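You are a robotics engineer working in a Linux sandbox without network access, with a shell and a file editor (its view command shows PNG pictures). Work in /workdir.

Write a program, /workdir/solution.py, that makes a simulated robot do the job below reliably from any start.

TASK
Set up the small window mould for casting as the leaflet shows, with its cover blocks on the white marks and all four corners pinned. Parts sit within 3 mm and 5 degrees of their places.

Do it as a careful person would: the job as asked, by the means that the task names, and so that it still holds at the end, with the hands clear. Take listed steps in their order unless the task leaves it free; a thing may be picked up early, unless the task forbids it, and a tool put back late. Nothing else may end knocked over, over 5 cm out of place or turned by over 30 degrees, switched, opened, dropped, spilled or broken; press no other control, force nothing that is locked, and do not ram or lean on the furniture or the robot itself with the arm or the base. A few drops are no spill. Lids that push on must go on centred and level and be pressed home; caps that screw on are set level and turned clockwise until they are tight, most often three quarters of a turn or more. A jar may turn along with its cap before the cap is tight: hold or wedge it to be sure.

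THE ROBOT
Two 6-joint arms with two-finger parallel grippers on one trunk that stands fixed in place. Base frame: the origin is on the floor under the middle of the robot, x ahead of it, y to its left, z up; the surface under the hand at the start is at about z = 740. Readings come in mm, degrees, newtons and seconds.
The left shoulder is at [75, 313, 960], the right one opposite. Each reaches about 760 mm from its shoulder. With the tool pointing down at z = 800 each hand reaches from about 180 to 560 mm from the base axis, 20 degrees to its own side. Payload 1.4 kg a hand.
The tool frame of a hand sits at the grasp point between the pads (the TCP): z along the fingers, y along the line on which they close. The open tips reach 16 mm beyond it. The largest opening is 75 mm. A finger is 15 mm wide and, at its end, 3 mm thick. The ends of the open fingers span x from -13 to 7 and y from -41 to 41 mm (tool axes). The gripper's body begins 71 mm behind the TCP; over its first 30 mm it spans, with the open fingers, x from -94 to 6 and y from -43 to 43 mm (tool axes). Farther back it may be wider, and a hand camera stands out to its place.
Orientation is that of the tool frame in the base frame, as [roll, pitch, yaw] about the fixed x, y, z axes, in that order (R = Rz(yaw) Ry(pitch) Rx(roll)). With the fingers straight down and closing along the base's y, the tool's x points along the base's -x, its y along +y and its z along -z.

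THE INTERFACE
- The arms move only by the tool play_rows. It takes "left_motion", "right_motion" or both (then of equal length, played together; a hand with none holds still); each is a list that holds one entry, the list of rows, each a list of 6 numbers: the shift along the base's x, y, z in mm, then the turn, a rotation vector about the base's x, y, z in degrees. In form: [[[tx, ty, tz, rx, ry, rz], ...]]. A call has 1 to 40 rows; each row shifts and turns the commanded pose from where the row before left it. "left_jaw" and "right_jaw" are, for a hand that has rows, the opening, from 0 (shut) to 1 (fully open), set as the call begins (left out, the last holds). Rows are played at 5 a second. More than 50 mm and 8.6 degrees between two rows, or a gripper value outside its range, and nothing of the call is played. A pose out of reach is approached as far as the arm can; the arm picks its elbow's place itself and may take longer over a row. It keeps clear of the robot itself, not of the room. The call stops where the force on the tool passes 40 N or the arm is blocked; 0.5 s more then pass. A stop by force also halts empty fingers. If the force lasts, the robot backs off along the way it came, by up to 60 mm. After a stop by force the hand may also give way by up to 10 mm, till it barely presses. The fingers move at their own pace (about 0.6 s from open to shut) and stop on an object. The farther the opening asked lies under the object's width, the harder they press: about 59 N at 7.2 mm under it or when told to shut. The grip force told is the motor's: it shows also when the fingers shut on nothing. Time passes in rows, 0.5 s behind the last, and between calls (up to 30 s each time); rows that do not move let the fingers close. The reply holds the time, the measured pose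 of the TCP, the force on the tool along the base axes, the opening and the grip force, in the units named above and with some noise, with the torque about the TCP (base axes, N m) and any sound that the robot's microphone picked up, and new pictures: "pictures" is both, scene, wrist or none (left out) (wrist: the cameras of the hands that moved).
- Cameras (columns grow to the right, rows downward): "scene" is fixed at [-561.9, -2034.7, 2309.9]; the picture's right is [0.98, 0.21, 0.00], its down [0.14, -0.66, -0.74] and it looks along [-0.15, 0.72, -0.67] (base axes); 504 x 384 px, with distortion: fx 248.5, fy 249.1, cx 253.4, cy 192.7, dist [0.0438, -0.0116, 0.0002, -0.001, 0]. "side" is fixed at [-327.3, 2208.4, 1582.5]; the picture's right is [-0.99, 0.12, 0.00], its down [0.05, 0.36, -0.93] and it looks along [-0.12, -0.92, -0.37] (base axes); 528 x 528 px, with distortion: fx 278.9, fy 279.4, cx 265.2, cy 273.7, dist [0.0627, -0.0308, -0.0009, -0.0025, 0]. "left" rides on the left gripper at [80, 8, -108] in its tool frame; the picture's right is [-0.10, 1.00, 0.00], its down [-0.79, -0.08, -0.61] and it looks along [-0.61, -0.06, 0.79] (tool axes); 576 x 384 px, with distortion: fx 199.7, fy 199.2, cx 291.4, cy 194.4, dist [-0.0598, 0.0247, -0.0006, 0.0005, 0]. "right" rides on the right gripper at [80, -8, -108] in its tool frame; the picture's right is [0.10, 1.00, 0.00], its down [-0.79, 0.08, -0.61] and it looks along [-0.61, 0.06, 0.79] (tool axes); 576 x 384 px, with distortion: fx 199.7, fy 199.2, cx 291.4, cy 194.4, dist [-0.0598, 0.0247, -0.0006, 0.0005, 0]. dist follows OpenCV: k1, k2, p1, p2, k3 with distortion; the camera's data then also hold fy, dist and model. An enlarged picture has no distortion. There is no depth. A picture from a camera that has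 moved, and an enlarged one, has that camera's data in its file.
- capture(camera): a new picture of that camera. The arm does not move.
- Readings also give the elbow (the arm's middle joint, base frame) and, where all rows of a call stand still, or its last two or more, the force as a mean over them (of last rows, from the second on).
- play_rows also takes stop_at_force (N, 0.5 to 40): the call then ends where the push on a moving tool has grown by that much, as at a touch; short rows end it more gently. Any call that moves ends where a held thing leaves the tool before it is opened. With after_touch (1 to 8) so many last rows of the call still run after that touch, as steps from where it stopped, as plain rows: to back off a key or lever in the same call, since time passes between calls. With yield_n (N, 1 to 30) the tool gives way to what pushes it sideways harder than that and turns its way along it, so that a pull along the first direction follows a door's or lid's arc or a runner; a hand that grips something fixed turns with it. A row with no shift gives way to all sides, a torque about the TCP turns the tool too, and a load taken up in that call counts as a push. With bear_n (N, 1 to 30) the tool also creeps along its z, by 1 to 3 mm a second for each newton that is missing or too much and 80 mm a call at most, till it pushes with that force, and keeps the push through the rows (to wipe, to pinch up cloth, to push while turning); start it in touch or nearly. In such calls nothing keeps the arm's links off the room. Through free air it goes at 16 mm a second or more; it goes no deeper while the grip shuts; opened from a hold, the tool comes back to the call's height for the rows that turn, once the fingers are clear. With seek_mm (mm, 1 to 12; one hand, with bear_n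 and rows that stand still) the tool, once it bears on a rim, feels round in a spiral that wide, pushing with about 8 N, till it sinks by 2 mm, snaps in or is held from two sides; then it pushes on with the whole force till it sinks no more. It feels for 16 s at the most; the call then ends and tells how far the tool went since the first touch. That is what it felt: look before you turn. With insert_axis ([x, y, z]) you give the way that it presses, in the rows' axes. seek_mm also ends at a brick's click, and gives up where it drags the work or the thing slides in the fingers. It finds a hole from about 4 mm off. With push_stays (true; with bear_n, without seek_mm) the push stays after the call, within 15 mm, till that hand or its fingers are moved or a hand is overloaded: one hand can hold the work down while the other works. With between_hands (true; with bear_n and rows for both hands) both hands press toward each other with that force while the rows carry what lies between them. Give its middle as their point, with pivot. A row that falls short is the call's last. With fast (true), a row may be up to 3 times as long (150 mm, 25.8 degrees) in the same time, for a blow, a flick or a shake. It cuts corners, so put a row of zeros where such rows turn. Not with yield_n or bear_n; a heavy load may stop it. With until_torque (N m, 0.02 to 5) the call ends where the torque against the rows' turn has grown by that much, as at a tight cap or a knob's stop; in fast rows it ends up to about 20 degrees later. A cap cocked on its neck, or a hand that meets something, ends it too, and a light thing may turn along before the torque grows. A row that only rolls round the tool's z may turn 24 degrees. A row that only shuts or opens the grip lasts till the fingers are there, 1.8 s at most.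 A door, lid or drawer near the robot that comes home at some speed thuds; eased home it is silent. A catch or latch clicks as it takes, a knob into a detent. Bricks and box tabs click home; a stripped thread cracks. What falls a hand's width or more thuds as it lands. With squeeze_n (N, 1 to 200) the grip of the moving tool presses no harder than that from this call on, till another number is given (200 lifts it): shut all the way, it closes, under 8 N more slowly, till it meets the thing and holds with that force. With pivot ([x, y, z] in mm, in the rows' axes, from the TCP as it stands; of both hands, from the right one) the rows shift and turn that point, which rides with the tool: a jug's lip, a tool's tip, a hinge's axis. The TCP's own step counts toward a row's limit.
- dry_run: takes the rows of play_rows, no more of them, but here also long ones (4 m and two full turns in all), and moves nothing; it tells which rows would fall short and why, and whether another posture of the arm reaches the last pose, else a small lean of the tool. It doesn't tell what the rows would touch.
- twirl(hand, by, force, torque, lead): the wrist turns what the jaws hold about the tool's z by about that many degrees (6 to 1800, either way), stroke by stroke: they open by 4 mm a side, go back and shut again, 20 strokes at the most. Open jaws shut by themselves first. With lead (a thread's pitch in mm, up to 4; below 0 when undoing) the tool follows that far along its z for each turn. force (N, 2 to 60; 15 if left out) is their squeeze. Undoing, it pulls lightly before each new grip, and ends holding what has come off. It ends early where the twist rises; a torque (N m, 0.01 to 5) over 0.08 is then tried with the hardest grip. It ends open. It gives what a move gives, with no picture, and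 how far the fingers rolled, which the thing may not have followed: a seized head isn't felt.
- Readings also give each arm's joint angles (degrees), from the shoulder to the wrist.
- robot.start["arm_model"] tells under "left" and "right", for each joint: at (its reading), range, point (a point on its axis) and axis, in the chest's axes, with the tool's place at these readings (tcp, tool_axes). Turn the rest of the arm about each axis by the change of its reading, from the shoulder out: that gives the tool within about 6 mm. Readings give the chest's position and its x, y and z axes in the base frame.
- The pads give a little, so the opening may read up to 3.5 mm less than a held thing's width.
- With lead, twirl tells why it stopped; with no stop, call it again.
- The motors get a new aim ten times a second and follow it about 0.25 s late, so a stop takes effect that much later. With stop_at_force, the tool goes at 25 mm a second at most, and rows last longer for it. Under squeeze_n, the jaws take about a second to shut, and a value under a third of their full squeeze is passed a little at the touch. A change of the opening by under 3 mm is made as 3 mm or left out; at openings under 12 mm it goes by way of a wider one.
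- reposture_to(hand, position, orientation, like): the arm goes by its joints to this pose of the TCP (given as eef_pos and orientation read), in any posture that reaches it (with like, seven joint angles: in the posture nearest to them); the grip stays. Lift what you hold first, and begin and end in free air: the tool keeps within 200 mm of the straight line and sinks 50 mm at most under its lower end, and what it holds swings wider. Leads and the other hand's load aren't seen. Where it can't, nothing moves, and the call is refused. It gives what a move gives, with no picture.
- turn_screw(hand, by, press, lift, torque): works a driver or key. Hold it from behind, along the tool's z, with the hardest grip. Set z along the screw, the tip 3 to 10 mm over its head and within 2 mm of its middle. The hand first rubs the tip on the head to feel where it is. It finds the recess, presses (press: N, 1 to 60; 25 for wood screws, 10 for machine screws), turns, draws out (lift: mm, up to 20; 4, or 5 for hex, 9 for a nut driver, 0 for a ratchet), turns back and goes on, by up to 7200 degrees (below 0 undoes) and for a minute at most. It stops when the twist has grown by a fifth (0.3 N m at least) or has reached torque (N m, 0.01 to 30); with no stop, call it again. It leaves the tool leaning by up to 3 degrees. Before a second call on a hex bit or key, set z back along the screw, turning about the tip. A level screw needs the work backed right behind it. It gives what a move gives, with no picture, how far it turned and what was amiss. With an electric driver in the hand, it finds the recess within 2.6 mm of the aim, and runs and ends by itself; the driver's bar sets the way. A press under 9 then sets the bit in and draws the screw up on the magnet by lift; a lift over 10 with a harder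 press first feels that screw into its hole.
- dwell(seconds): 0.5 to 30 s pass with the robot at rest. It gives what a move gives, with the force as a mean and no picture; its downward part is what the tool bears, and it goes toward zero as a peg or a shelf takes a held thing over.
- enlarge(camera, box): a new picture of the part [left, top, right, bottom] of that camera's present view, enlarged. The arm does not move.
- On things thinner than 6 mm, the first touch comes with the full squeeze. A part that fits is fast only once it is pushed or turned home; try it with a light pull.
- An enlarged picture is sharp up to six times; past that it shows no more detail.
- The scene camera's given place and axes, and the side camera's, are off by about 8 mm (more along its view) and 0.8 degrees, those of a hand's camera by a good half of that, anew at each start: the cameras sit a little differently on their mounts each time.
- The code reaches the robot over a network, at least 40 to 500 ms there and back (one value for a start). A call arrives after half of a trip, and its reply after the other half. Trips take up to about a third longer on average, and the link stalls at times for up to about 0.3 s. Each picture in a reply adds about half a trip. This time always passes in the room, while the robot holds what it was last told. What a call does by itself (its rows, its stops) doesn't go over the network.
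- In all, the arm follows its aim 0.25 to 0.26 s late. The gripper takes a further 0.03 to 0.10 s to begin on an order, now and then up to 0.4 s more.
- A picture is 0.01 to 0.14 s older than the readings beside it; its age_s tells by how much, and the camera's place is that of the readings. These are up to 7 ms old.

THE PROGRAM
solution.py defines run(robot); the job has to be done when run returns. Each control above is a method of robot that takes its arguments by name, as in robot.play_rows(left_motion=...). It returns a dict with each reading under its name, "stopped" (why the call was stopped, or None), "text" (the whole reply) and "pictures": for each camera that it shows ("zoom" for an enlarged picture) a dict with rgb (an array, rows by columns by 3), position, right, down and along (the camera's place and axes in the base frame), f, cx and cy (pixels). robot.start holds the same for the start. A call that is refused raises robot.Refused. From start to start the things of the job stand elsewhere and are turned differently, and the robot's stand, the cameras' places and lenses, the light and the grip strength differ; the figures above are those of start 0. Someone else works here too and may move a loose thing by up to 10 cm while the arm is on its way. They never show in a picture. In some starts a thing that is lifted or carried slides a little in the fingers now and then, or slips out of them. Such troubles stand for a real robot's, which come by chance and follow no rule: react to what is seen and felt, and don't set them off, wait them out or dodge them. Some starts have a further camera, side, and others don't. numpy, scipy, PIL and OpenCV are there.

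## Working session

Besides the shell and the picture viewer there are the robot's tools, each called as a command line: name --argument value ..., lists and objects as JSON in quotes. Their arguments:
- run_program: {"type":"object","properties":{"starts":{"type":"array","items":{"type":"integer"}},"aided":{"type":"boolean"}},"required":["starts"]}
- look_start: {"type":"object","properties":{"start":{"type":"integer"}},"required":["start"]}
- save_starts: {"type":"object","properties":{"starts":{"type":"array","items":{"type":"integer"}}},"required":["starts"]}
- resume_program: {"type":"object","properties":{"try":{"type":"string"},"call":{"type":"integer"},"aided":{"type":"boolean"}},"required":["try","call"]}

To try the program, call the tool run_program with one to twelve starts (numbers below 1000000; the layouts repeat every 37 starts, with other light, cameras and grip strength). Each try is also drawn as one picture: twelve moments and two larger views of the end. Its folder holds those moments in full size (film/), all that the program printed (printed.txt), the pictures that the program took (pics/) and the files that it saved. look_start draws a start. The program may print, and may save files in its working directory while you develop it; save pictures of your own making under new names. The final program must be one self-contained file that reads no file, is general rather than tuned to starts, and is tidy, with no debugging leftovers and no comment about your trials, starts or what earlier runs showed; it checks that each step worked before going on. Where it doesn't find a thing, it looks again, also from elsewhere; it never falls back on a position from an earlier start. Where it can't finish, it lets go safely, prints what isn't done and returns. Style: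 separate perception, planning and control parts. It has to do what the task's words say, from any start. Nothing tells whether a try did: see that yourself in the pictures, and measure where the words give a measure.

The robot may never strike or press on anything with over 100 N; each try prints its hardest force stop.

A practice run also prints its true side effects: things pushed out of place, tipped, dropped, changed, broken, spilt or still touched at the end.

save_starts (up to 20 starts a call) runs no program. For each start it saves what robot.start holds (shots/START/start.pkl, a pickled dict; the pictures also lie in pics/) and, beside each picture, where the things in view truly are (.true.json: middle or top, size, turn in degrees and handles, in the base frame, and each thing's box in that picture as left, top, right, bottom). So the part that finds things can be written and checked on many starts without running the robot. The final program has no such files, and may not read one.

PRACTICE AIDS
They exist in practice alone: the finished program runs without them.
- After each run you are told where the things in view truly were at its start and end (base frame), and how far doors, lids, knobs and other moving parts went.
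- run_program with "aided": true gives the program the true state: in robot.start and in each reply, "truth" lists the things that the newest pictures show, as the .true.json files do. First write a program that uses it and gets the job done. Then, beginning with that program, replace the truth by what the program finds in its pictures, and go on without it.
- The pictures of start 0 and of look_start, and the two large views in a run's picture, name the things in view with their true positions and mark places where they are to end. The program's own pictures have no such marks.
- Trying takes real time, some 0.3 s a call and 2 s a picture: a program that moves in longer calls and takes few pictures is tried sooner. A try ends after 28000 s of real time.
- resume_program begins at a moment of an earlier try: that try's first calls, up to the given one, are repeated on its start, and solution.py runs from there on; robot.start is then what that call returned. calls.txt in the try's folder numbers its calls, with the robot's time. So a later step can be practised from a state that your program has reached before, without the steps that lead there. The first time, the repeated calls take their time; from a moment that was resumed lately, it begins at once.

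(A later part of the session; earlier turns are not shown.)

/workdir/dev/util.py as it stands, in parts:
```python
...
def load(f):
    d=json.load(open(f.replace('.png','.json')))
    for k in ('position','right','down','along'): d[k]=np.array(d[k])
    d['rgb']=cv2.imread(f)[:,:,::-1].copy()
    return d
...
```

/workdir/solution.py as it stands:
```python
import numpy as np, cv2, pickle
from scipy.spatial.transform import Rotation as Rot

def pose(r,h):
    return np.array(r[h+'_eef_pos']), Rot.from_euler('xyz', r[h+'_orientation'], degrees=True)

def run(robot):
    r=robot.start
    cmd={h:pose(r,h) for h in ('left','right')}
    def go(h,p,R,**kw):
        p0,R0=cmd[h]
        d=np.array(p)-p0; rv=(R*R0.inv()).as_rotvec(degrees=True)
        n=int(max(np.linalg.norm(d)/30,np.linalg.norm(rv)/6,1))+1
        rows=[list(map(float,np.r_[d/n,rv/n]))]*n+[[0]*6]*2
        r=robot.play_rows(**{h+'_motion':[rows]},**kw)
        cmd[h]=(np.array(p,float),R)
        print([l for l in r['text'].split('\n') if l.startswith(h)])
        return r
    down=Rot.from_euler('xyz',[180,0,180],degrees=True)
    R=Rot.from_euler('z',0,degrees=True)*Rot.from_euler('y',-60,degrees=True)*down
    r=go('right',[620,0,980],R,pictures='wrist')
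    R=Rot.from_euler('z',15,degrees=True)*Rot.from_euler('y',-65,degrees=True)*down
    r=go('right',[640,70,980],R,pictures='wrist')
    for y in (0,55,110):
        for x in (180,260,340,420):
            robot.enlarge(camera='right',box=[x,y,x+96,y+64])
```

View /workdir/pics/lay.png

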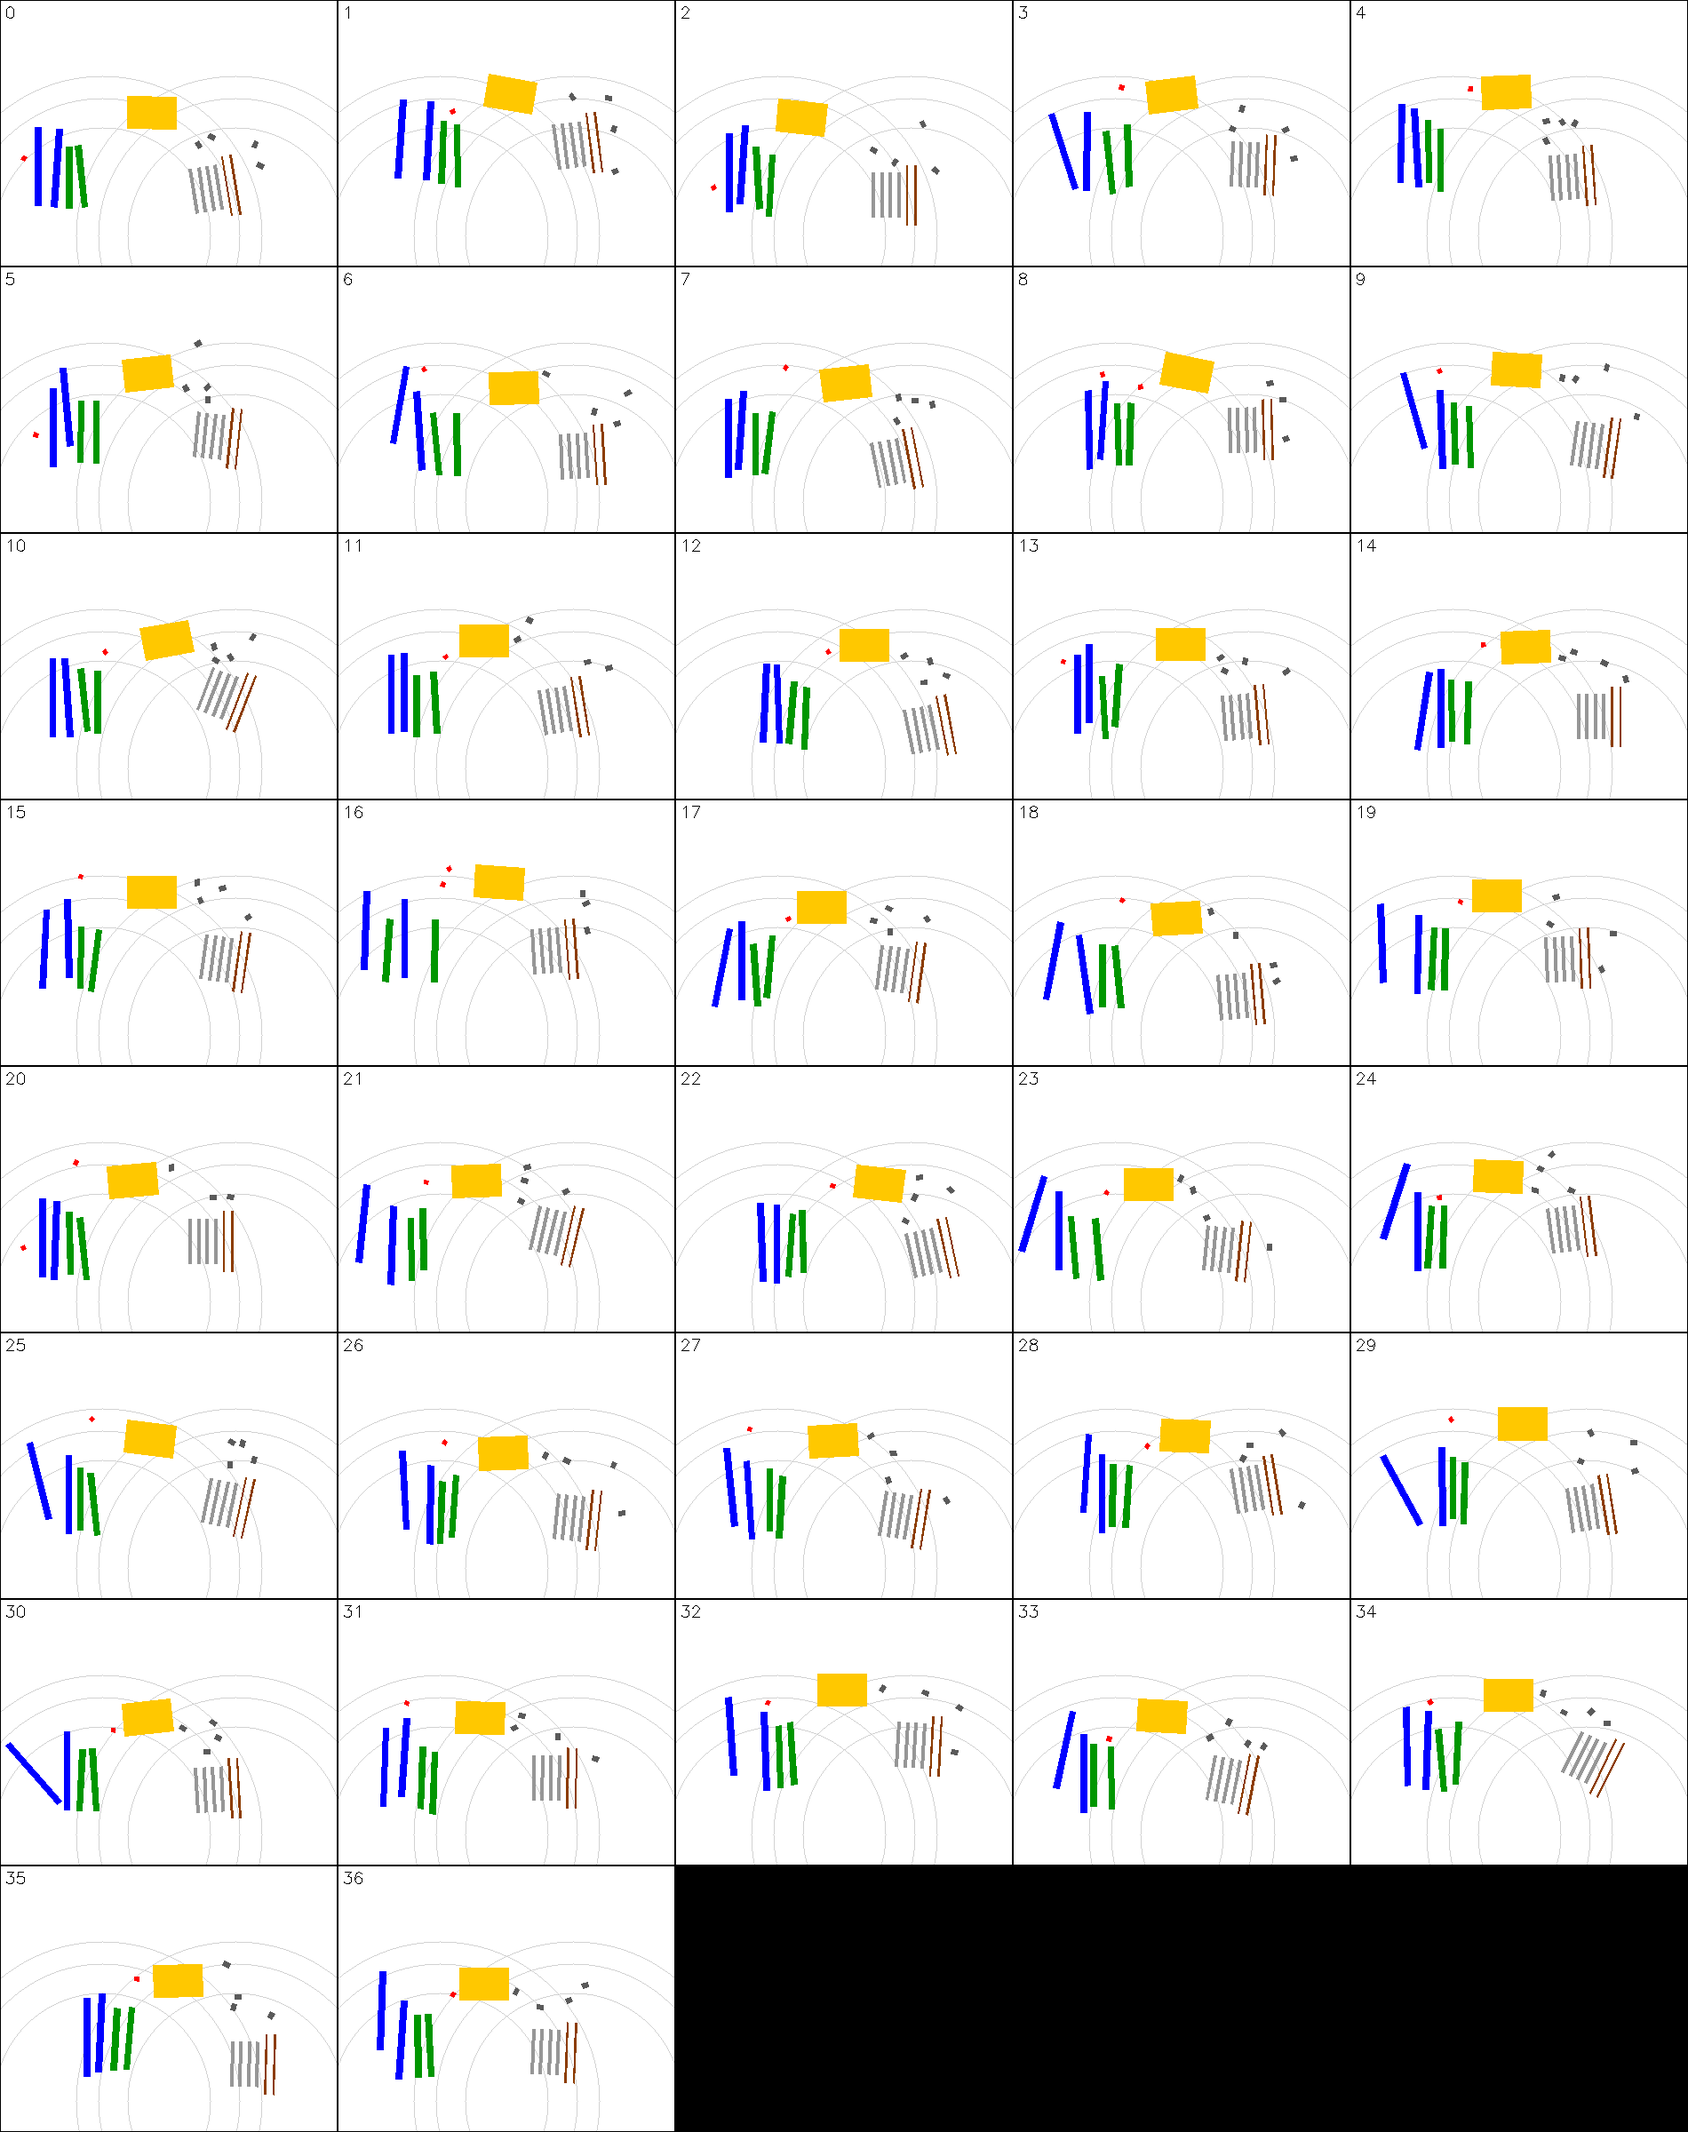

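```bash
cd /workdir; python3 -c "
import json,glob
zs=set()
for f in glob.glob('shots/*/pics/*.true.json'):
    for t in json.load(open(f))['things']: zs.add((t['name'],tuple(t['size']),tuple(t['foot_top_z']),t['tilt']))
for z in sorted(zs): print(z)
import pickle
for s in range(0,37,4):
    d=pickle.load(open(f'shots/{s}/start.pkl','rb'))
    print(s,[(c,p['rgb'].shape[:2],p['f'],p['cx'],p['cy'],list(p['dist'][:2].round(3))) for c,p in d['pictures'].items() if c in('left','right')],d['pictures']['scene']['position'],d['pictures']['scene']['f'],d['pictures']['side']['position'])
"
cat > dev/kin0.py <<'EOF'
import numpy as np, cv2, pickle, time
from scipy.spatial.transform import Rotation as Rot
np.set_printoptions(precision=2,suppress=True,linewidth=170)
def rot(axis,deg):
    a=np.radians(deg);c,s=np.cos(a),np.sin(a)
    return np.array({'x':[[1,0,0],[0,c,-s],[0,s,c]],'y':[[c,0,s],[0,1,0],[-s,0,c]],'z':[[c,-s,0],[s,c,0],[0,0,1]]}[axis])
def frame(R=np.eye(3),p=(0,0,0)):
    T=np.eye(4);T[:3,:3]=R;T[:3,3]=p;return T
MIRROR=np.diag([1.,-1,1,1])
LINKS=[((60,-300,960),'z'),((20,0,0),'y'),((0,0,264),'y'),((-60,0,245),'y'),((0,0,74),'x'),((0,0,0),'y')]
FLANGE=frame(rot('x',-90),(44,166.3,0))
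LIM=np.array([[-148,173],[-88,118],[2,175],[-88,88],[2,178],[-118,118.]])
def fk(h,q):
    T=np.eye(4)
    for (p,a),v in zip(LINKS,q): T=T@frame(rot(a,v),p)
    T=T@FLANGE
    return T if h=='right' else MIRROR@T@MIRROR
def ik(h,T):
    if h=='left': T=MIRROR@T@MIRROR
    W=T[:3,3]-44*T[:3,0]-166.3*T[:3,2]-np.array(LINKS[0][0])
    q1=np.degrees(np.arctan2(W[1],W[0])); A=rot('z',-q1); R=A@T[:3,:3]; W=A@W
    q5=np.degrees(np.arccos(np.clip(R[1,2],-1,1))); phi=np.degrees(np.arctan2(R[0,2],R[2,2]))%360
    x=(rot('y',phi)@rot('x',q5)).T@R[:,0]; q6=np.degrees(np.arctan2(-x[2],x[0]))
    a=W[0]-20-74*np.sin(np.radians(phi)); b=W[2]-74*np.cos(np.radians(phi))
    L1,L2=264,np.hypot(60,245); c=(a*a+b*b-L1*L1-L2*L2)/(2*L1*L2)
    if abs(c)>1: return None
    e=np.arccos(c); q2=np.degrees(np.arctan2(a,b)-np.arctan2(L2*np.sin(e),L1+L2*np.cos(e)))
    q3=np.degrees(e+np.arctan2(60,245))
    return np.array([q1,q2,q3,phi-q2-q3,q5,q6])
def ok(q,m=2): return q is not None and np.all(q>LIM[:,0]+m) and np.all(q<LIM[:,1]-m) and q[2]>20
DOWN=np.diag([-1.,1,-1])
def tool(p,yaw=0,tilt=0,roll=0): return frame(rot('z',yaw)@rot('y',-tilt)@rot('x',roll)@DOWN,p)
def read(r,h): return frame(Rot.from_euler('xyz',r[h+'_orientation'],degrees=True).as_matrix(),r[h+'_eef_pos'])
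def joints(r,h): return np.delete(np.array(r[h+'_joint angles'],float),2)
def step(A,B): return np.r_[B[:3,3]-A[:3,3],Rot.from_matrix(B[:3,:3]@A[:3,:3].T).as_rotvec(degrees=True)]
EOF
python3 -c "
import sys; sys.path.insert(0,'dev')
from kin0 import *
for s in range(0,37,6):
    d=pickle.load(open(f'shots/{s}/start.pkl','rb'))
    for h in ('left','right'):
        q=np.delete(d['arm_model'][h]['at'],2); T=read(d,h)
        p=d['pictures'][h]; C=frame(np.c_[p['right'],p['down'],p['along']],p['position'])
        X=np.linalg.inv(fk(h,q))@C
        print(step(T,fk(h,q)),ik(h,T)-q, X[:3,3], X[:3,:3].T.ravel().round(4).tolist())
"
```

```text
('core frame', (220.0, 145.0, 18.0), (740.0, 758.0), 0)
('corner pin', (18.0, 18.0, 46.0), (737.0, 761.0), 91)
('corner pin', (18.0, 18.0, 46.0), (740.0, 759.0), 91)
('corner pin', (18.0, 18.0, 46.0), (744.0, 790.0), 0)
('cover block', (20.0, 28.0, 17.0), (740.0, 757.0), 0)
('long mould wall', (352.0, 27.0, 50.0), (740.0, 790.0), 0)
('ribbed rod', (270.0, 6.0, 6.0), (756.0, 762.0), 0)
('short grille bar', (200.0, 12.0, 12.0), (756.0, 768.0), 0)
('short mould wall', (279.0, 26.0, 53.0), (740.0, 793.0), 0)
0 [('right', (384, 576), 199.7, 291.4, 194.4, [np.float64(-0.06), np.float64(0.025)]), ('left', (384, 576), 199.7, 291.4, 194.4, [np.float64(-0.06), np.float64(0.025)])] [ -561.9 -2034.7  2309.9] 248.5 [-327.3 2208.4 1582.5]
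4 [('right', (384, 576), 199.7, 291.4, 194.4, [np.float64(-0.06), np.float64(0.025)]), ('left', (384, 576), 199.7, 291.4, 194.4, [np.float64(-0.06), np.float64(0.025)])] [ 746.3  389.7 2279. ] 211.1 [-1428.6 -2631.6  1934. ]
8 [('right', (384, 576), 199.7, 291.4, 194.4, [np.float64(-0.06), np.float64(0.025)]), ('left', (384, 576), 199.7, 291.4, 194.4, [np.float64(-0.06), np.float64(0.025)])] [-1189.4 -2605.1  2297.5] 278.5 [-1153.   1658.3  1714.6]
12 [('right', (384, 576), 199.7, 291.4, 194.4, [np.float64(-0.06), np.float64(0.025)]), ('left', (384, 576), 199.7, 291.4, 194.4, [np.float64(-0.06), np.float64(0.025)])] [-822.2 1438.2 2135.4] 209.8 [-638.8 2351.9 1932.5]
16 [('right', (384, 576), 199.7, 291.4, 194.4, [np.float64(-0.06), np.float64(0.025)]), ('left', (384, 576), 199.7, 291.4, 194.4, [np.float64(-0.06), np.float64(0.025)])] [-1018.1  1513.6  2252.1] 214.7 [  32.7 1719.  1400.5]
20 [('right', (384, 576), 199.7, 291.4, 194.4, [np.float64(-0.06), np.float64(0.025)]), ('left', (384, 576), 199.7, 291.4, 194.4, [np.float64(-0.06), np.float64(0.025)])] [ 566.1  783.7 2192.8] 244.2 [-1541.9  2107.8  1904.6]
24 [('right', (384, 576), 199.7, 291.4, 194.4, [np.float64(-0.06), np.float64(0.025)]), ('left', (384, 576), 199.7, 291.4, 194.4, [np.float64(-0.06), np.float64(0.025)])] [-1841.9  1510.7  2033.2] 220.3 [-459.2 1866.2 1470.2]
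28 [('right', (384, 576), 199.7, 291.4, 194.4, [np.float64(-0.06), np.float64(0.025)]), ('left', (384, 576), 199.7, 291.4, 194.4, [np.float64(-0.06), np.float64(0.025)])] [ 774.   148.6 2257.3] 205.8 [-397.3 1698.6 1508.3]
32 [('right', (384, 576), 199.7, 291.4, 194.4, [np.float64(-0.06), np.float64(0.025)]), ('left', (384, 576), 199.7, 291.4, 194.4, [np.float64(-0.06), np.float64(0.025)])] [  21.2 1159.5 2257.5] 198.6 [ -842.8 -2921.9  1600.8]
36 [('right', (384, 576), 199.7, 291.4, 194.4, [np.float64(-0.06), np.float64(0.025)]), ('left', (384, 576), 199.7, 291.4, 194.4, [np.float64(-0.06), np.float64(0.025)])] [-1221.8  1570.4  2220.1] 215.4 [   4.4 1660.6 1519.2]
[-0.04 -0.   -0.05 -0.02 -0.02 -0.02] [ 0.01  0.01 -0.03  0.02  0.03  0.03] [  79.2     8.58 -108.41] [-0.0975, 0.9952, 0.0006, -0.787, -0.0767, -0.6122, -0.6092, -0.0603, 0.7906]
[ 0.1   0.01  0.06  0.02  0.03 -0.04] [ 0.03 -0.03  0.05 -0.03  0.03 -0.01] [  80.09   -6.68 -107.88] [0.0975, 0.9952, 0.0007, -0.7872, 0.0775, -0.6118, -0.609, 0.0591, 0.791]
[ 0.01  0.01  0.21  0.05  0.04 -0.01] [-0.03 -0.01  0.06 -0.06 -0.06 -0.02] [  78.13    6.76 -105.9 ] [-0.0958, 0.9954, -0.0003, -0.7869, -0.0758, -0.6126, -0.6098, -0.0585, 0.7904]
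[-0.02 -0.05  0.04  0.05 -0.02  0.  ] [ 0.03  0.03 -0.03  0.03  0.04  0.03] [  79.07   -8.6  -107.98] [0.0993, 0.995, 0.0001, -0.7865, 0.0785, -0.6128, -0.6097, 0.0606, 0.7903]
[-0.07  0.01 -0.   -0.04  0.04 -0.02] [ 0.02  0.01 -0.02  0.01  0.05  0.04] [  80.14    8.49 -108.37] [-0.0969, 0.9954, 0.0002, -0.7867, -0.0765, -0.6125, -0.6096, -0.0596, 0.7904]
[-0.1   0.16  0.04 -0.05 -0.02 -0.  ] [-0.06  0.04 -0.03  0.01 -0.05 -0.06] [  80.86   -7.53 -107.99] [0.0979, 0.9952, 0.0005, -0.7867, 0.0778, -0.6124, -0.6096, 0.0595, 0.7905]
[ 0.09 -0.05  0.18  0.   -0.01 -0.02] [-0.01 -0.02  0.06 -0.04 -0.    0.01] [  79.05    6.89 -108.37] [-0.0973, 0.9953, -0.0004, -0.7864, -0.0772, -0.613, -0.61, -0.0594, 0.7901]
[ 0.03 -0.11 -0.18  0.02 -0.01 -0.02] [ 0.03  0.   -0.05  0.05  0.02  0.01] [  78.5    -7.99 -108.22] [0.0972, 0.9953, -0.0003, -0.7863, 0.0767, -0.6131, -0.6102, 0.0598, 0.79]
[ 0.18 -0.18 -0.16 -0.05 -0.03  0.02] [-0.   -0.01 -0.02  0.07  0.05 -0.02] [  80.47    7.83 -108.34] [-0.0982, 0.9951, 0.002, -0.7874, -0.0765, -0.6117, -0.6086, -0.0616, 0.7911]
[ 0.12 -0.1  -0.06  0.04 -0.05  0.  ] [ 0.03  0.05 -0.07  0.09  0.01  0.03] [  80.42   -8.46 -107.95] [0.097, 0.9953, 0.0016, -0.7874, 0.0779, -0.6114, -0.6086, 0.058, 0.7912]
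[-0.06 -0.17 -0.01  0.   -0.02 -0.04] [-0.04  0.02 -0.02  0.02 -0.01 -0.  ] [  79.87    7.15 -108.2 ] [-0.0964, 0.9954, -0.0002, -0.7871, -0.0764, -0.6121, -0.6092, -0.059, 0.7908]
[-0.14  0.12  0.38  0.01 -0.05 -0.01] [-0.01  0.08 -0.03 -0.01  0.01 -0.02] [  79.18   -8.47 -107.97] [0.0987, 0.9951, -0.0002, -0.7871, 0.078, -0.6119, -0.609, 0.0605, 0.7909]
[ 0.07 -0.16 -0.1   0.03 -0.02 -0.04] [-0.05 -0.01 -0.01  0.03 -0.04 -0.01] [  80.45    7.42 -108.28] [-0.0971, 0.9953, -0.0022, -0.7872, -0.0781, -0.6118, -0.6089, -0.0576, 0.7911]
[-0.18 -0.04 -0.1   0.04  0.05 -0.03] [ 0.02  0.02 -0.06  0.02  0.06 -0.01] [  79.89   -8.5  -108.15] [0.0979, 0.9952, -0.0024, -0.7872, 0.076, -0.6119, -0.6089, 0.0618, 0.7909]
```

```bash
cd /workdir; cat > dev/ex_base.py <<'EOF'
def proj(c,P):
    P=np.asarray(P,float); D=P-c['position']
    z=D@c['along']; x=D@c['right']/z; y=D@c['down']/z
    if 'dist' in c:
        k1,k2,p1,p2,k3=c['dist']; r2=x*x+y*y; s=1+k1*r2+k2*r2*r2+k3*r2**3
        x,y=x*s+2*p1*x*y+p2*(r2+2*x*x), y*s+p1*(r2+2*y*y)+2*p2*x*y
    return np.stack([c['f']*x+c['cx'],c.get('fy',c['f'])*y+c['cy']],-1)
class Ex:
    def __init__(s,robot):
        s.robot=robot; s.r=robot.start; s.cmd={h:read(s.r,h) for h in('left','right')}; s.log=[]; s.pic={}
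    def go(s,h,T,still=2,speed=30,**kw):
        A=s.cmd[h]; d=step(A,T); n=int(max(np.linalg.norm(d[:3])/speed,np.linalg.norm(d[3:])/6))+1
        rows=[[float(v) for v in d/n]]*n+[[0]*6]*still
        r=s.robot.play_rows(**{h+'_motion':[rows]},**kw); s.cmd[h]=T; s.r=r
        if h in r['pictures']: s.pic[h]=r['pictures'][h]
        print(h,'t',r['t'],'err',step(T,read(r,h)),'q',joints(r,h),r['stopped'],[l for l in r['text'].split('\n') if 'reach' in l])
        s.log.append((h,T,{k:v for k,v in r.items() if k!='pictures'}))
        return r
    def zoom(s,h,P,k):
        u,v=proj(s.pic[h],P); w,hh=576/k,384/k
        u=np.clip(u-w/2,0,576-w); v=np.clip(v-hh/2,0,384-hh)
        return s.robot.enlarge(camera=h,box=[int(u),int(v),int(u+w),int(v+hh)])
    def tiles(s,h,k,x0,x1,y0,y1):
        w,hh=576//k,384//k
        for y in range(y0,y1,hh):
            for x in range(x0,x1,w): s.robot.enlarge(camera=h,box=[x,y,x+w,y+hh])
EOF
cat > dev/e1.py <<'EOF'
def run(robot):
    e=Ex(robot)
    # leaflet plan view
    e.go('right',tool([600,0,950],10,45),pictures='wrist')
    e.zoom('right',[745,50,780],3); e.zoom('right',[745,190,780],3)
    e.zoom('right',[613,76,749],2)
    e.go('right',tool([380,80,950],0,0),pictures='wrist')
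    e.tiles('right',3,96,480,0,256)
    e.go('right',tool([400,60,850],50,0),pictures='wrist')
    e.tiles('right',3,96,480,0,256)
    e.go('right',tool([300,0,850],80,20),pictures='wrist')
    e.tiles('right',3,96,480,0,256)
    e.go('right',tool([470,-150,830],0,0),pictures='wrist')
    e.zoom('right',[468,-134,748],4); e.zoom('right',[503,-193,748],4)
    e.go('right',tool([330,-250,950],0,0),pictures='wrist')
    e.go('left',tool([330,470,900],0,0),pictures='wrist')
    e.tiles('left',3,96,480,0,256)
    e.go('left',tool([330,400,900],70,20),pictures='wrist')
    e.tiles('left',3,0,576,0,256)
    e.go('left',tool([560,420,870],0,30),pictures='wrist')
    e.tiles('left',3,0,576,0,256)
    pickle.dump(e.log,open('log.pkl','wb'))
EOF
cat dev/kin0.py dev/ex_base.py dev/e1.py > solution.py
```

```text
(no output)
```

run_program --starts '[0]'

```text
start 0: the program ran to its end; ended at 30 s after 42 calls; force stops 0; side effects: none; picture: runs/006_start0/film.png
truly, at the start (base frame, mm): cover block middle [469.0, -389.0, 748.0], turned -109.0 degrees; cover block middle [468.0, -134.0, 748.0], turned 119.0 degrees; cover block middle [503.0, -193.0, 748.0], turned 153.0 degrees; cover block middle [374.0, -412.0, 748.0], turned 154.0 degrees; short grille bar middle [259.0, -112.0, 762.0], turned 9.0 degrees; short grille bar middle [265.0, -150.0, 762.0], turned 9.0 degrees; short grille bar middle [271.0, -187.0, 762.0], turned 9.0 degrees; short grille bar middle [277.0, -225.0, 762.0], turned 9.0 degrees; ribbed rod middle [282.0, -262.0, 759.0], turned 9.0 degrees; ribbed rod middle [288.0, -300.0, 759.0], turned 9.0 degrees; core frame middle [613.0, 76.0, 749.0], turned -91.0 degrees; long mould wall middle [363.0, 503.0, 765.0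], turned -4.0 degrees; long mould wall middle [369.0, 589.0, 765.0], turned 180.0 degrees; short mould wall middle [326.0, 393.0, 767.0], turned 6.0 degrees; short mould wall middle [320.0, 448.0, 767.0], turned 0.0 degrees; corner pin middle [405.0, 652.0, 749.0], turned -30.0 degrees
truly, at the end (base frame, mm): cover block middle [468.0, -134.0, 748.0], turned 119.0 degrees; cover block middle [503.0, -193.0, 748.0], turned 153.0 degrees; short grille bar middle [259.0, -112.0, 762.0], turned 9.0 degrees; short grille bar middle [265.0, -150.0, 762.0], turned 9.0 degrees; short grille bar middle [271.0, -187.0, 762.0], turned 9.0 degrees; short grille bar middle [277.0, -225.0, 762.0], turned 9.0 degrees; core frame middle [613.0, 76.0, 749.0], turned -91.0 degrees; long mould wall middle [363.0, 503.0, 765.0], turned -4.0 degrees; long mould wall middle [369.0, 589.0, 765.0], turned 180.0 degrees; short mould wall middle [326.0, 393.0, 767.0], turned 6.0 degrees; short mould wall middle [320.0, 448.0, 767.0], turned 0.0 degrees; corner pin middle [563.0, 276.0, 749.0], turned 94.0 degrees; corner pin middle [652.0, 316.0, 749.0], turned -110.0 degrees; corner pin middle [651.0, 529.0, 749.0], turned 87.0 degrees; pin block middle [540.0, 415.0, 757.0], turned -90.0 degrees; bar rest middle [274.0, -206.0, 751.0], turned -81.0 degrees
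right t 3.0 err [-7.5   3.3   2.    0.26  0.55  0.45] q [ 32.6  54.3  39.9  43.5 105.   16.4] None []
right t 4.6 err [174.8  -63.1    2.8    3.51 -36.28   7.27] q [ 35.2  61.9  20.9  63.6 105.   23.1] None ["right hand out of reach, approached as far as the arm can: row 2 (row 2: the arm can't take that pose from this posture; short by 10.0 mm and 2.0 degrees)"]
right t 8.1 err [170.9  -63.     3.4   28.96 -20.75   7.38] q [ 27.1  59.5  48.1  40.9  72.5 -25.6] None []
right t 11.0 err [174.9  -63.1   -5.6   34.37  -5.54   7.91] q [ 17.3  36.3  98.7  18.1  40.3 -58.6] None []
right t 15.5 err [171.1  -60.4    5.6    3.65 -36.06   8.27] q [ 8.5 54.8 62.  27.  89.1  0.3] None []
right t 18.2 err [175.9  -65.1   -0.3    2.82 -35.62   7.41] q [-3.7 16.5 96.9 31.6 83.  -9.1] None []
left t 20.1 err [-2.1  2.6 -1.9 -0.1  0.7  0. ] q [-28.8  21.4  98.   61.2  90.3 -28.8] None []
left t 24.4 err [ 1.3   0.6  -1.5  -0.5   0.38  0.07] q [-18.1   1.5 121.1  45.2 105.3  50.3] None []
left t 28.7 err [-1.4   2.9   5.    0.26 -0.7   0.45] q [-15.1  39.   78.6  32.5  82.8 -12.8] None []
```

```bash
cd /workdir; ls runs/006_start0 runs/006_start0/pics | grep -v json | tr '\n' ' '
```

```text
runs/006_start0: calls.txt film film.png log.pkl pics printed.txt solution.py  runs/006_start0/pics: 000_left.png 000_right.png 000_scene.png 000_side.png 001_right.png 002_zoom.png 003_zoom.png 004_zoom.png 005_right.png 006_zoom.png 007_zoom.png 008_zoom.png 010_zoom.png 011_right.png 012_zoom.png 013_zoom.png 014_zoom.png 015_zoom.png 016_right.png 018_zoom.png 019_zoom.png 020_zoom.png 021_zoom.png 022_right.png 023_zoom.png 024_zoom.png 025_right.png 027_left.png 028_zoom.png 029_zoom.png 030_zoom.png 031_zoom.png 032_left.png 034_zoom.png 035_zoom.png 036_zoom.png 037_zoom.png 038_zoom.png 039_zoom.png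 040_left.png 041_zoom.png 042_zoom.png 043_zoom.png 044_zoom.png 045_zoom.png 047_zoom.png 
```

```bash
cd /workdir; cat > dev/mont.py <<'EOF'
import sys,cv2,numpy as np,glob
# usage: mont.py rundir cols n1 n2 ...
d=sys.argv[1]; cols=int(sys.argv[2]); ims=[]
for n in sys.argv[3:]:
    f=[x for x in glob.glob(f'{d}/pics/{int(n):03d}_*.png')]
    if not f: continue
    im=cv2.imread(f[0]); im=cv2.resize(im,(576,384)) if im.shape[:2]!=(384,576) else im
    cv2.putText(im,n,(3,15),0,.5,(0,255,255),1); ims.append(im)
while len(ims)%cols: ims.append(ims[0]*0)
cv2.imwrite('pics/mont.png',np.vstack([np.hstack(ims[i:i+cols]) for i in range(0,len(ims),cols)]))
EOF
python3 dev/mont.py runs/006_start0 3 2 3 4 28 29 27 30 31 32 34 35 36
```

```text
(no output)
```

View /workdir/pics/mont.png

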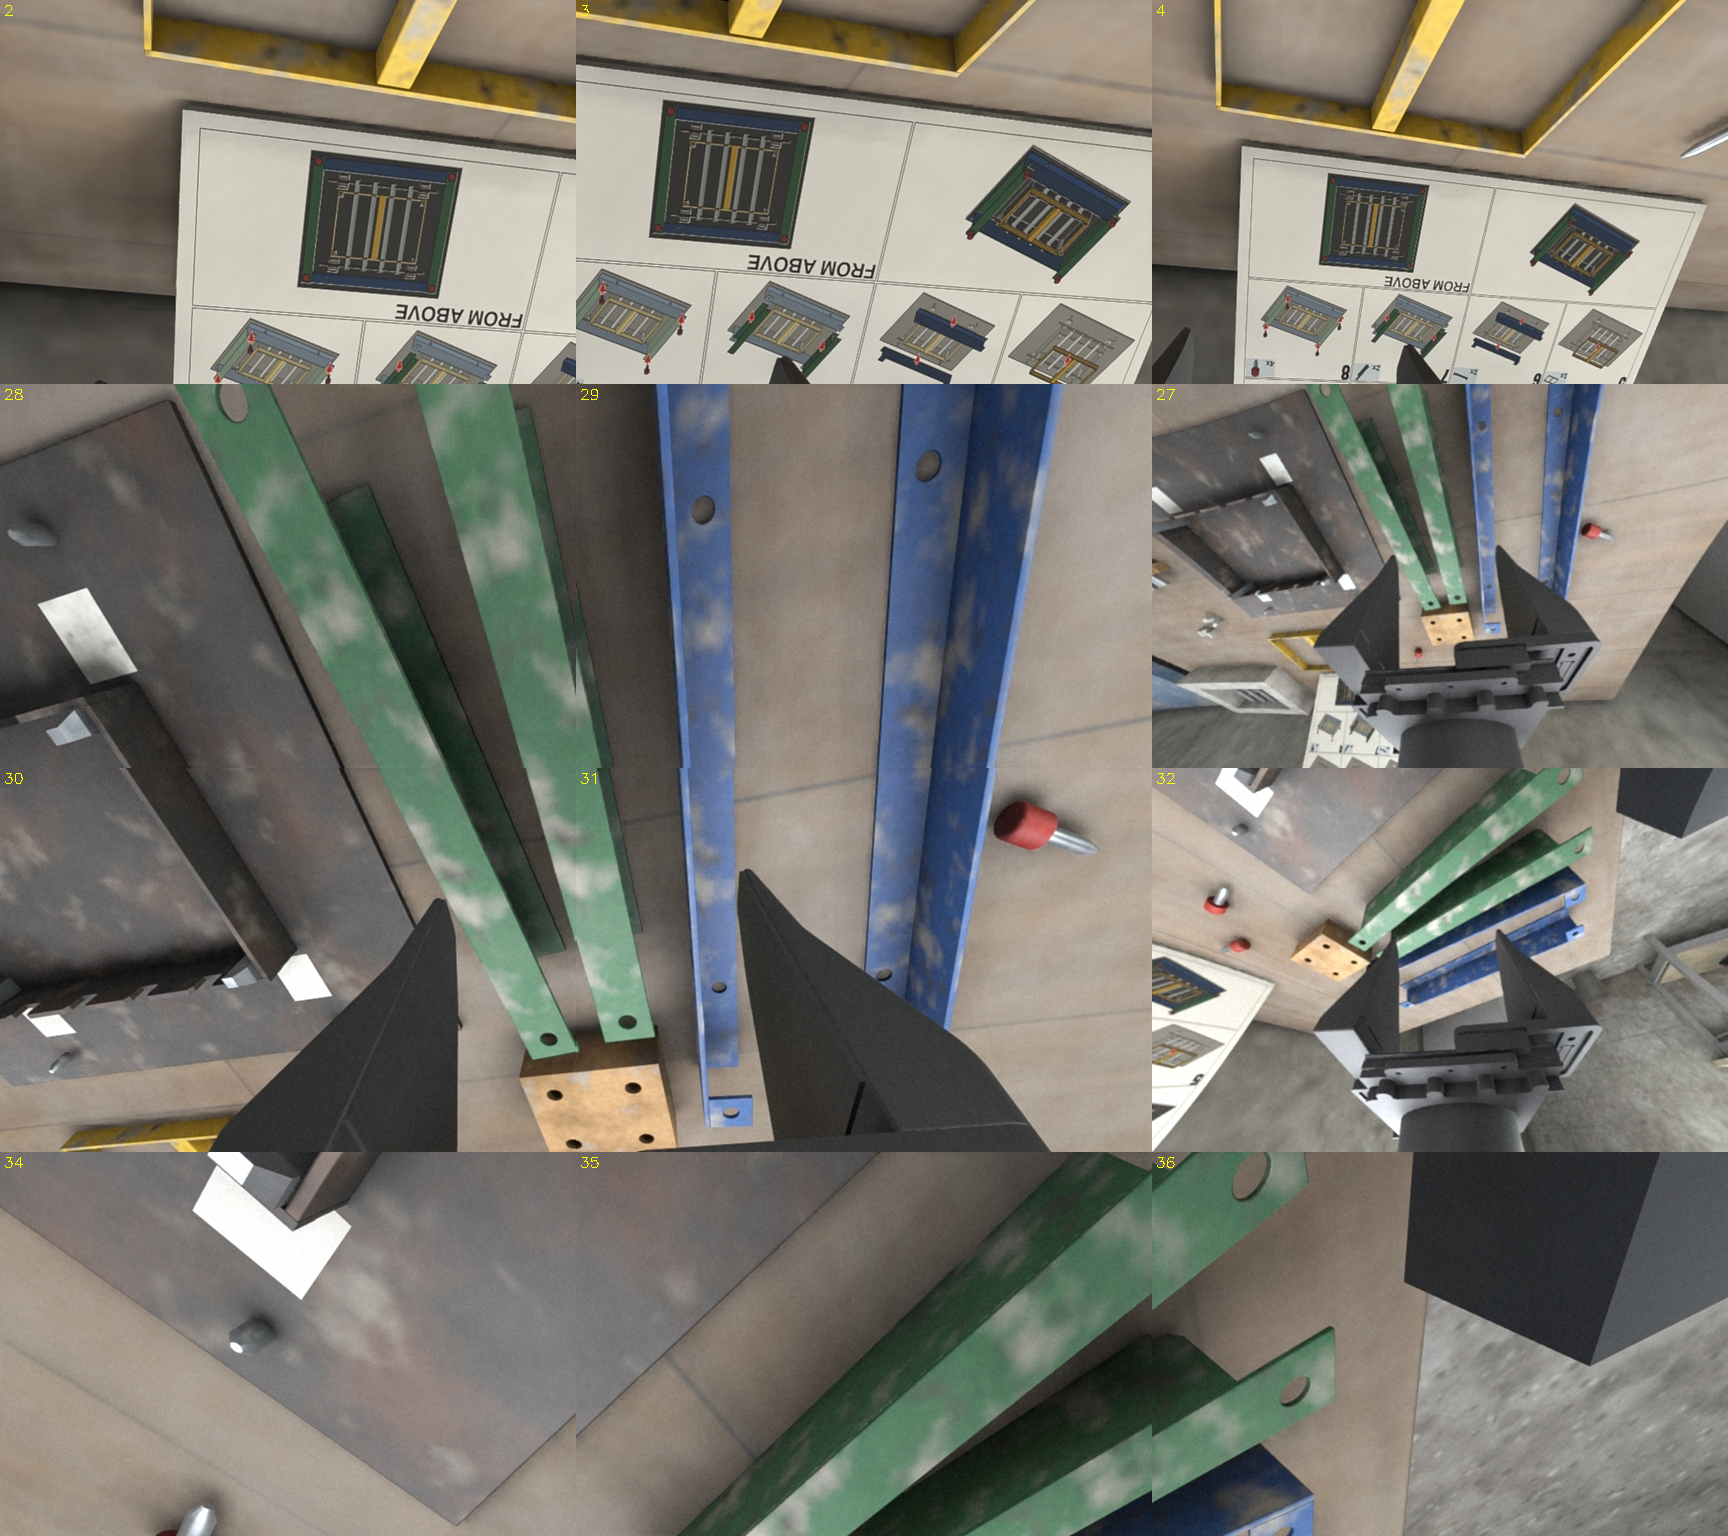

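```bash
cd /workdir; cat >> dev/ex_base.py <<'EOF'
    def goj(s,h,T,still=2,**kw):
        q0=ik(h,s.cmd[h]); q1=ik(h,T)
        if not ok(q1): print('UNREACHABLE',T[:3,3],q1); return
        n=2
        while True:
            Ts=[fk(h,q0+(q1-q0)*i/n) for i in range(n+1)]
            rows=np.array([step(a,b) for a,b in zip(Ts,Ts[1:])])
            if np.linalg.norm(rows[:,:3],axis=1).max()<35 and np.linalg.norm(rows[:,3:],axis=1).max()<7: break
            n+=1
        r=s.robot.play_rows(**{h+'_motion':[rows.tolist()+[[0]*6]*still]},**kw); s.cmd[h]=T; s.r=r
        if h in r['pictures']: s.pic[h]=r['pictures'][h]
        print(h,'t',r['t'],'err',step(T,read(r,h)),'dq',joints(r,h)-q1,r['stopped'],[l for l in r['text'].split('\n') if 'reach' in l])
        s.log.append((h,T,{k:v for k,v in r.items() if k!='pictures'}))
        return r
EOF
cat > dev/e1.py <<'EOF'
def run(robot):
    e=Ex(robot)
    e.goj('right',tool([600,0,900],10,45),pictures='wrist')
    e.zoom('right',[765,65,780],4);
    e.goj('right',tool([380,60,950],10,0),pictures='wrist')
    e.tiles('right',2,0,576,0,192)
    e.goj('right',tool([400,60,830],50,0),pictures='wrist')
    e.tiles('right',3,0,576,0,256)
    e.goj('right',tool([300,0,830],80,20),pictures='wrist')
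    e.tiles('right',3,0,576,0,256)
    e.goj('right',tool([300,100,830],10,25),pictures='wrist')
    e.tiles('right',3,0,576,0,256)
    e.goj('right',tool([470,-150,830],0,0),pictures='wrist')
    e.zoom('right',[468,-134,748],4); e.zoom('right',[503,-193,748],4)
    e.goj('right',tool([330,-250,950],0,0),pictures='wrist')
    e.goj('left',tool([560,500,830],0,30),pictures='wrist')
    e.tiles('left',3,0,576,0,256)
    e.goj('left',tool([300,470,900],0,-10),pictures='wrist')
    e.tiles('left',3,0,576,0,256)
    e.goj('left',tool([250,500,840],-20,25),pictures='wrist')
    e.tiles('left',3,0,576,0,256)
    pickle.dump(e.log,open('log.pkl','wb'))
EOF
cat dev/kin0.py dev/ex_base.py dev/e1.py > solution.py
```

```text
(no output)
```

run_program --starts '[0]'

```text
start 0: the program ran to its end; ended at 30 s after 49 calls; force stops 0; side effects: none; picture: runs/007_start0/film.png
truly, at the start (base frame, mm): cover block middle [469.0, -389.0, 748.0], turned -109.0 degrees; cover block middle [468.0, -134.0, 748.0], turned 119.0 degrees; cover block middle [503.0, -193.0, 748.0], turned 153.0 degrees; cover block middle [374.0, -412.0, 748.0], turned 154.0 degrees; short grille bar middle [259.0, -112.0, 762.0], turned 9.0 degrees; short grille bar middle [265.0, -150.0, 762.0], turned 9.0 degrees; short grille bar middle [271.0, -187.0, 762.0], turned 9.0 degrees; short grille bar middle [277.0, -225.0, 762.0], turned 9.0 degrees; ribbed rod middle [282.0, -262.0, 759.0], turned 9.0 degrees; ribbed rod middle [288.0, -300.0, 759.0], turned 9.0 degrees; core frame middle [613.0, 76.0, 749.0], turned -91.0 degrees; long mould wall middle [363.0, 503.0, 765.0], turned -4.0 degrees; long mould wall middle [369.0, 589.0, 765.0], turned 180.0 degrees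; short mould wall middle [326.0, 393.0, 767.0], turned 6.0 degrees; short mould wall middle [320.0, 448.0, 767.0], turned 0.0 degrees; corner pin middle [405.0, 652.0, 749.0], turned -30.0 degrees
truly, at the end (base frame, mm): cover block middle [469.0, -389.0, 748.0], turned -109.0 degrees; cover block middle [468.0, -134.0, 748.0], turned 119.0 degrees; cover block middle [503.0, -193.0, 748.0], turned 153.0 degrees; cover block middle [374.0, -412.0, 748.0], turned 154.0 degrees; short grille bar middle [259.0, -112.0, 762.0], turned 9.0 degrees; short grille bar middle [265.0, -150.0, 762.0], turned 9.0 degrees; short grille bar middle [271.0, -187.0, 762.0], turned 9.0 degrees; short grille bar middle [277.0, -225.0, 762.0], turned 9.0 degrees; ribbed rod middle [282.0, -262.0, 759.0], turned 9.0 degrees; ribbed rod middle [288.0, -300.0, 759.0], turned 9.0 degrees; core frame middle [613.0, 76.0, 749.0], turned -91.0 degrees; long mould wall middle [363.0, 503.0, 765.0], turned -4.0 degrees; long mould wall middle [369.0, 589.0, 765.0], turned 180.0 degrees; short mould wall middle [326.0, 393.0, 767.0], turned 6.0 degrees; short mould wall middle [320.0, 448.0, 767.0], turned 0.0 degrees; corner pin middle [405.0, 652.0, 749.0], turned -30.0 degrees
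right t 3.0 err [-6.9   3.    1.3   0.16  0.74  0.38] dq [ 0.43 -0.82  0.86  0.68 -0.31  0.5 ] None []
UNREACHABLE [380.  60. 950.] None
UNREACHABLE [400.  60. 830.] None
right t 7.9 err [ 3.1  -2.5  -2.   -0.56  0.29 -0.83] dq [-0.49  0.68 -0.56  0.41  0.29  0.3 ] None []
right t 12.2 err [ 0.3  -1.2   3.4   0.36  0.06 -0.03] dq [-0.18 -0.74  0.36  0.01 -0.25 -0.12] None []
right t 16.1 err [ 1.  -0.8  1.4 -0.1 -0.7 -0.1] dq [ 0.02 -0.74  0.82 -0.78  0.3   0.12] None []
right t 18.9 err [ 3.3 -0.6 -1.7 -0.4 -0.3 -0. ] dq [ 0.05  0.55 -0.3  -0.45  0.5   0.05] None []
left t 21.8 err [-2.1   1.6   2.5   0.35  0.3  -0.  ] dq [-0.07 -0.33 -0.08  0.67  0.41 -0.26] None []
left t 25.6 err [ 5.5  -0.4  -3.7  -0.1  -0.4   0.12] dq [ 0.37  0.99 -0.63 -0.66 -0.36  0.4 ] None []
left t 29.0 err [ 1.    0.3  -2.5  -0.    1.06 -0.07] dq [ 0.7   0.92 -0.54  0.01  0.87  0.52] None []
```

```bash
cd /workdir; ls runs/007_start0/pics | grep -v json | tr '\n' ' '
```

```text
000_left.png 000_right.png 000_scene.png 000_side.png 001_right.png 002_zoom.png 003_zoom.png 004_zoom.png 005_zoom.png 006_zoom.png 007_zoom.png 008_zoom.png 009_zoom.png 010_zoom.png 011_right.png 013_zoom.png 014_zoom.png 015_zoom.png 016_zoom.png 017_zoom.png 018_zoom.png 019_right.png 020_zoom.png 021_zoom.png 022_zoom.png 023_zoom.png 024_zoom.png 025_zoom.png 027_right.png 028_zoom.png 029_zoom.png 030_right.png 032_left.png 033_zoom.png 034_zoom.png 035_zoom.png 036_zoom.png 037_zoom.png 038_zoom.png 039_left.png 041_zoom.png 042_zoom.png 043_zoom.png 044_zoom.png 045_zoom.png 046_zoom.png 047_left.png 048_zoom.png 049_zoom.png 050_zoom.png 051_zoom.png 052_zoom.png 053_zoom.png 
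```

```bash
cd /workdir; python3 dev/mont.py runs/007_start0 3 13 14 15 16 17 18 20 21 22 23 24 25
```

```text
(no output)
```

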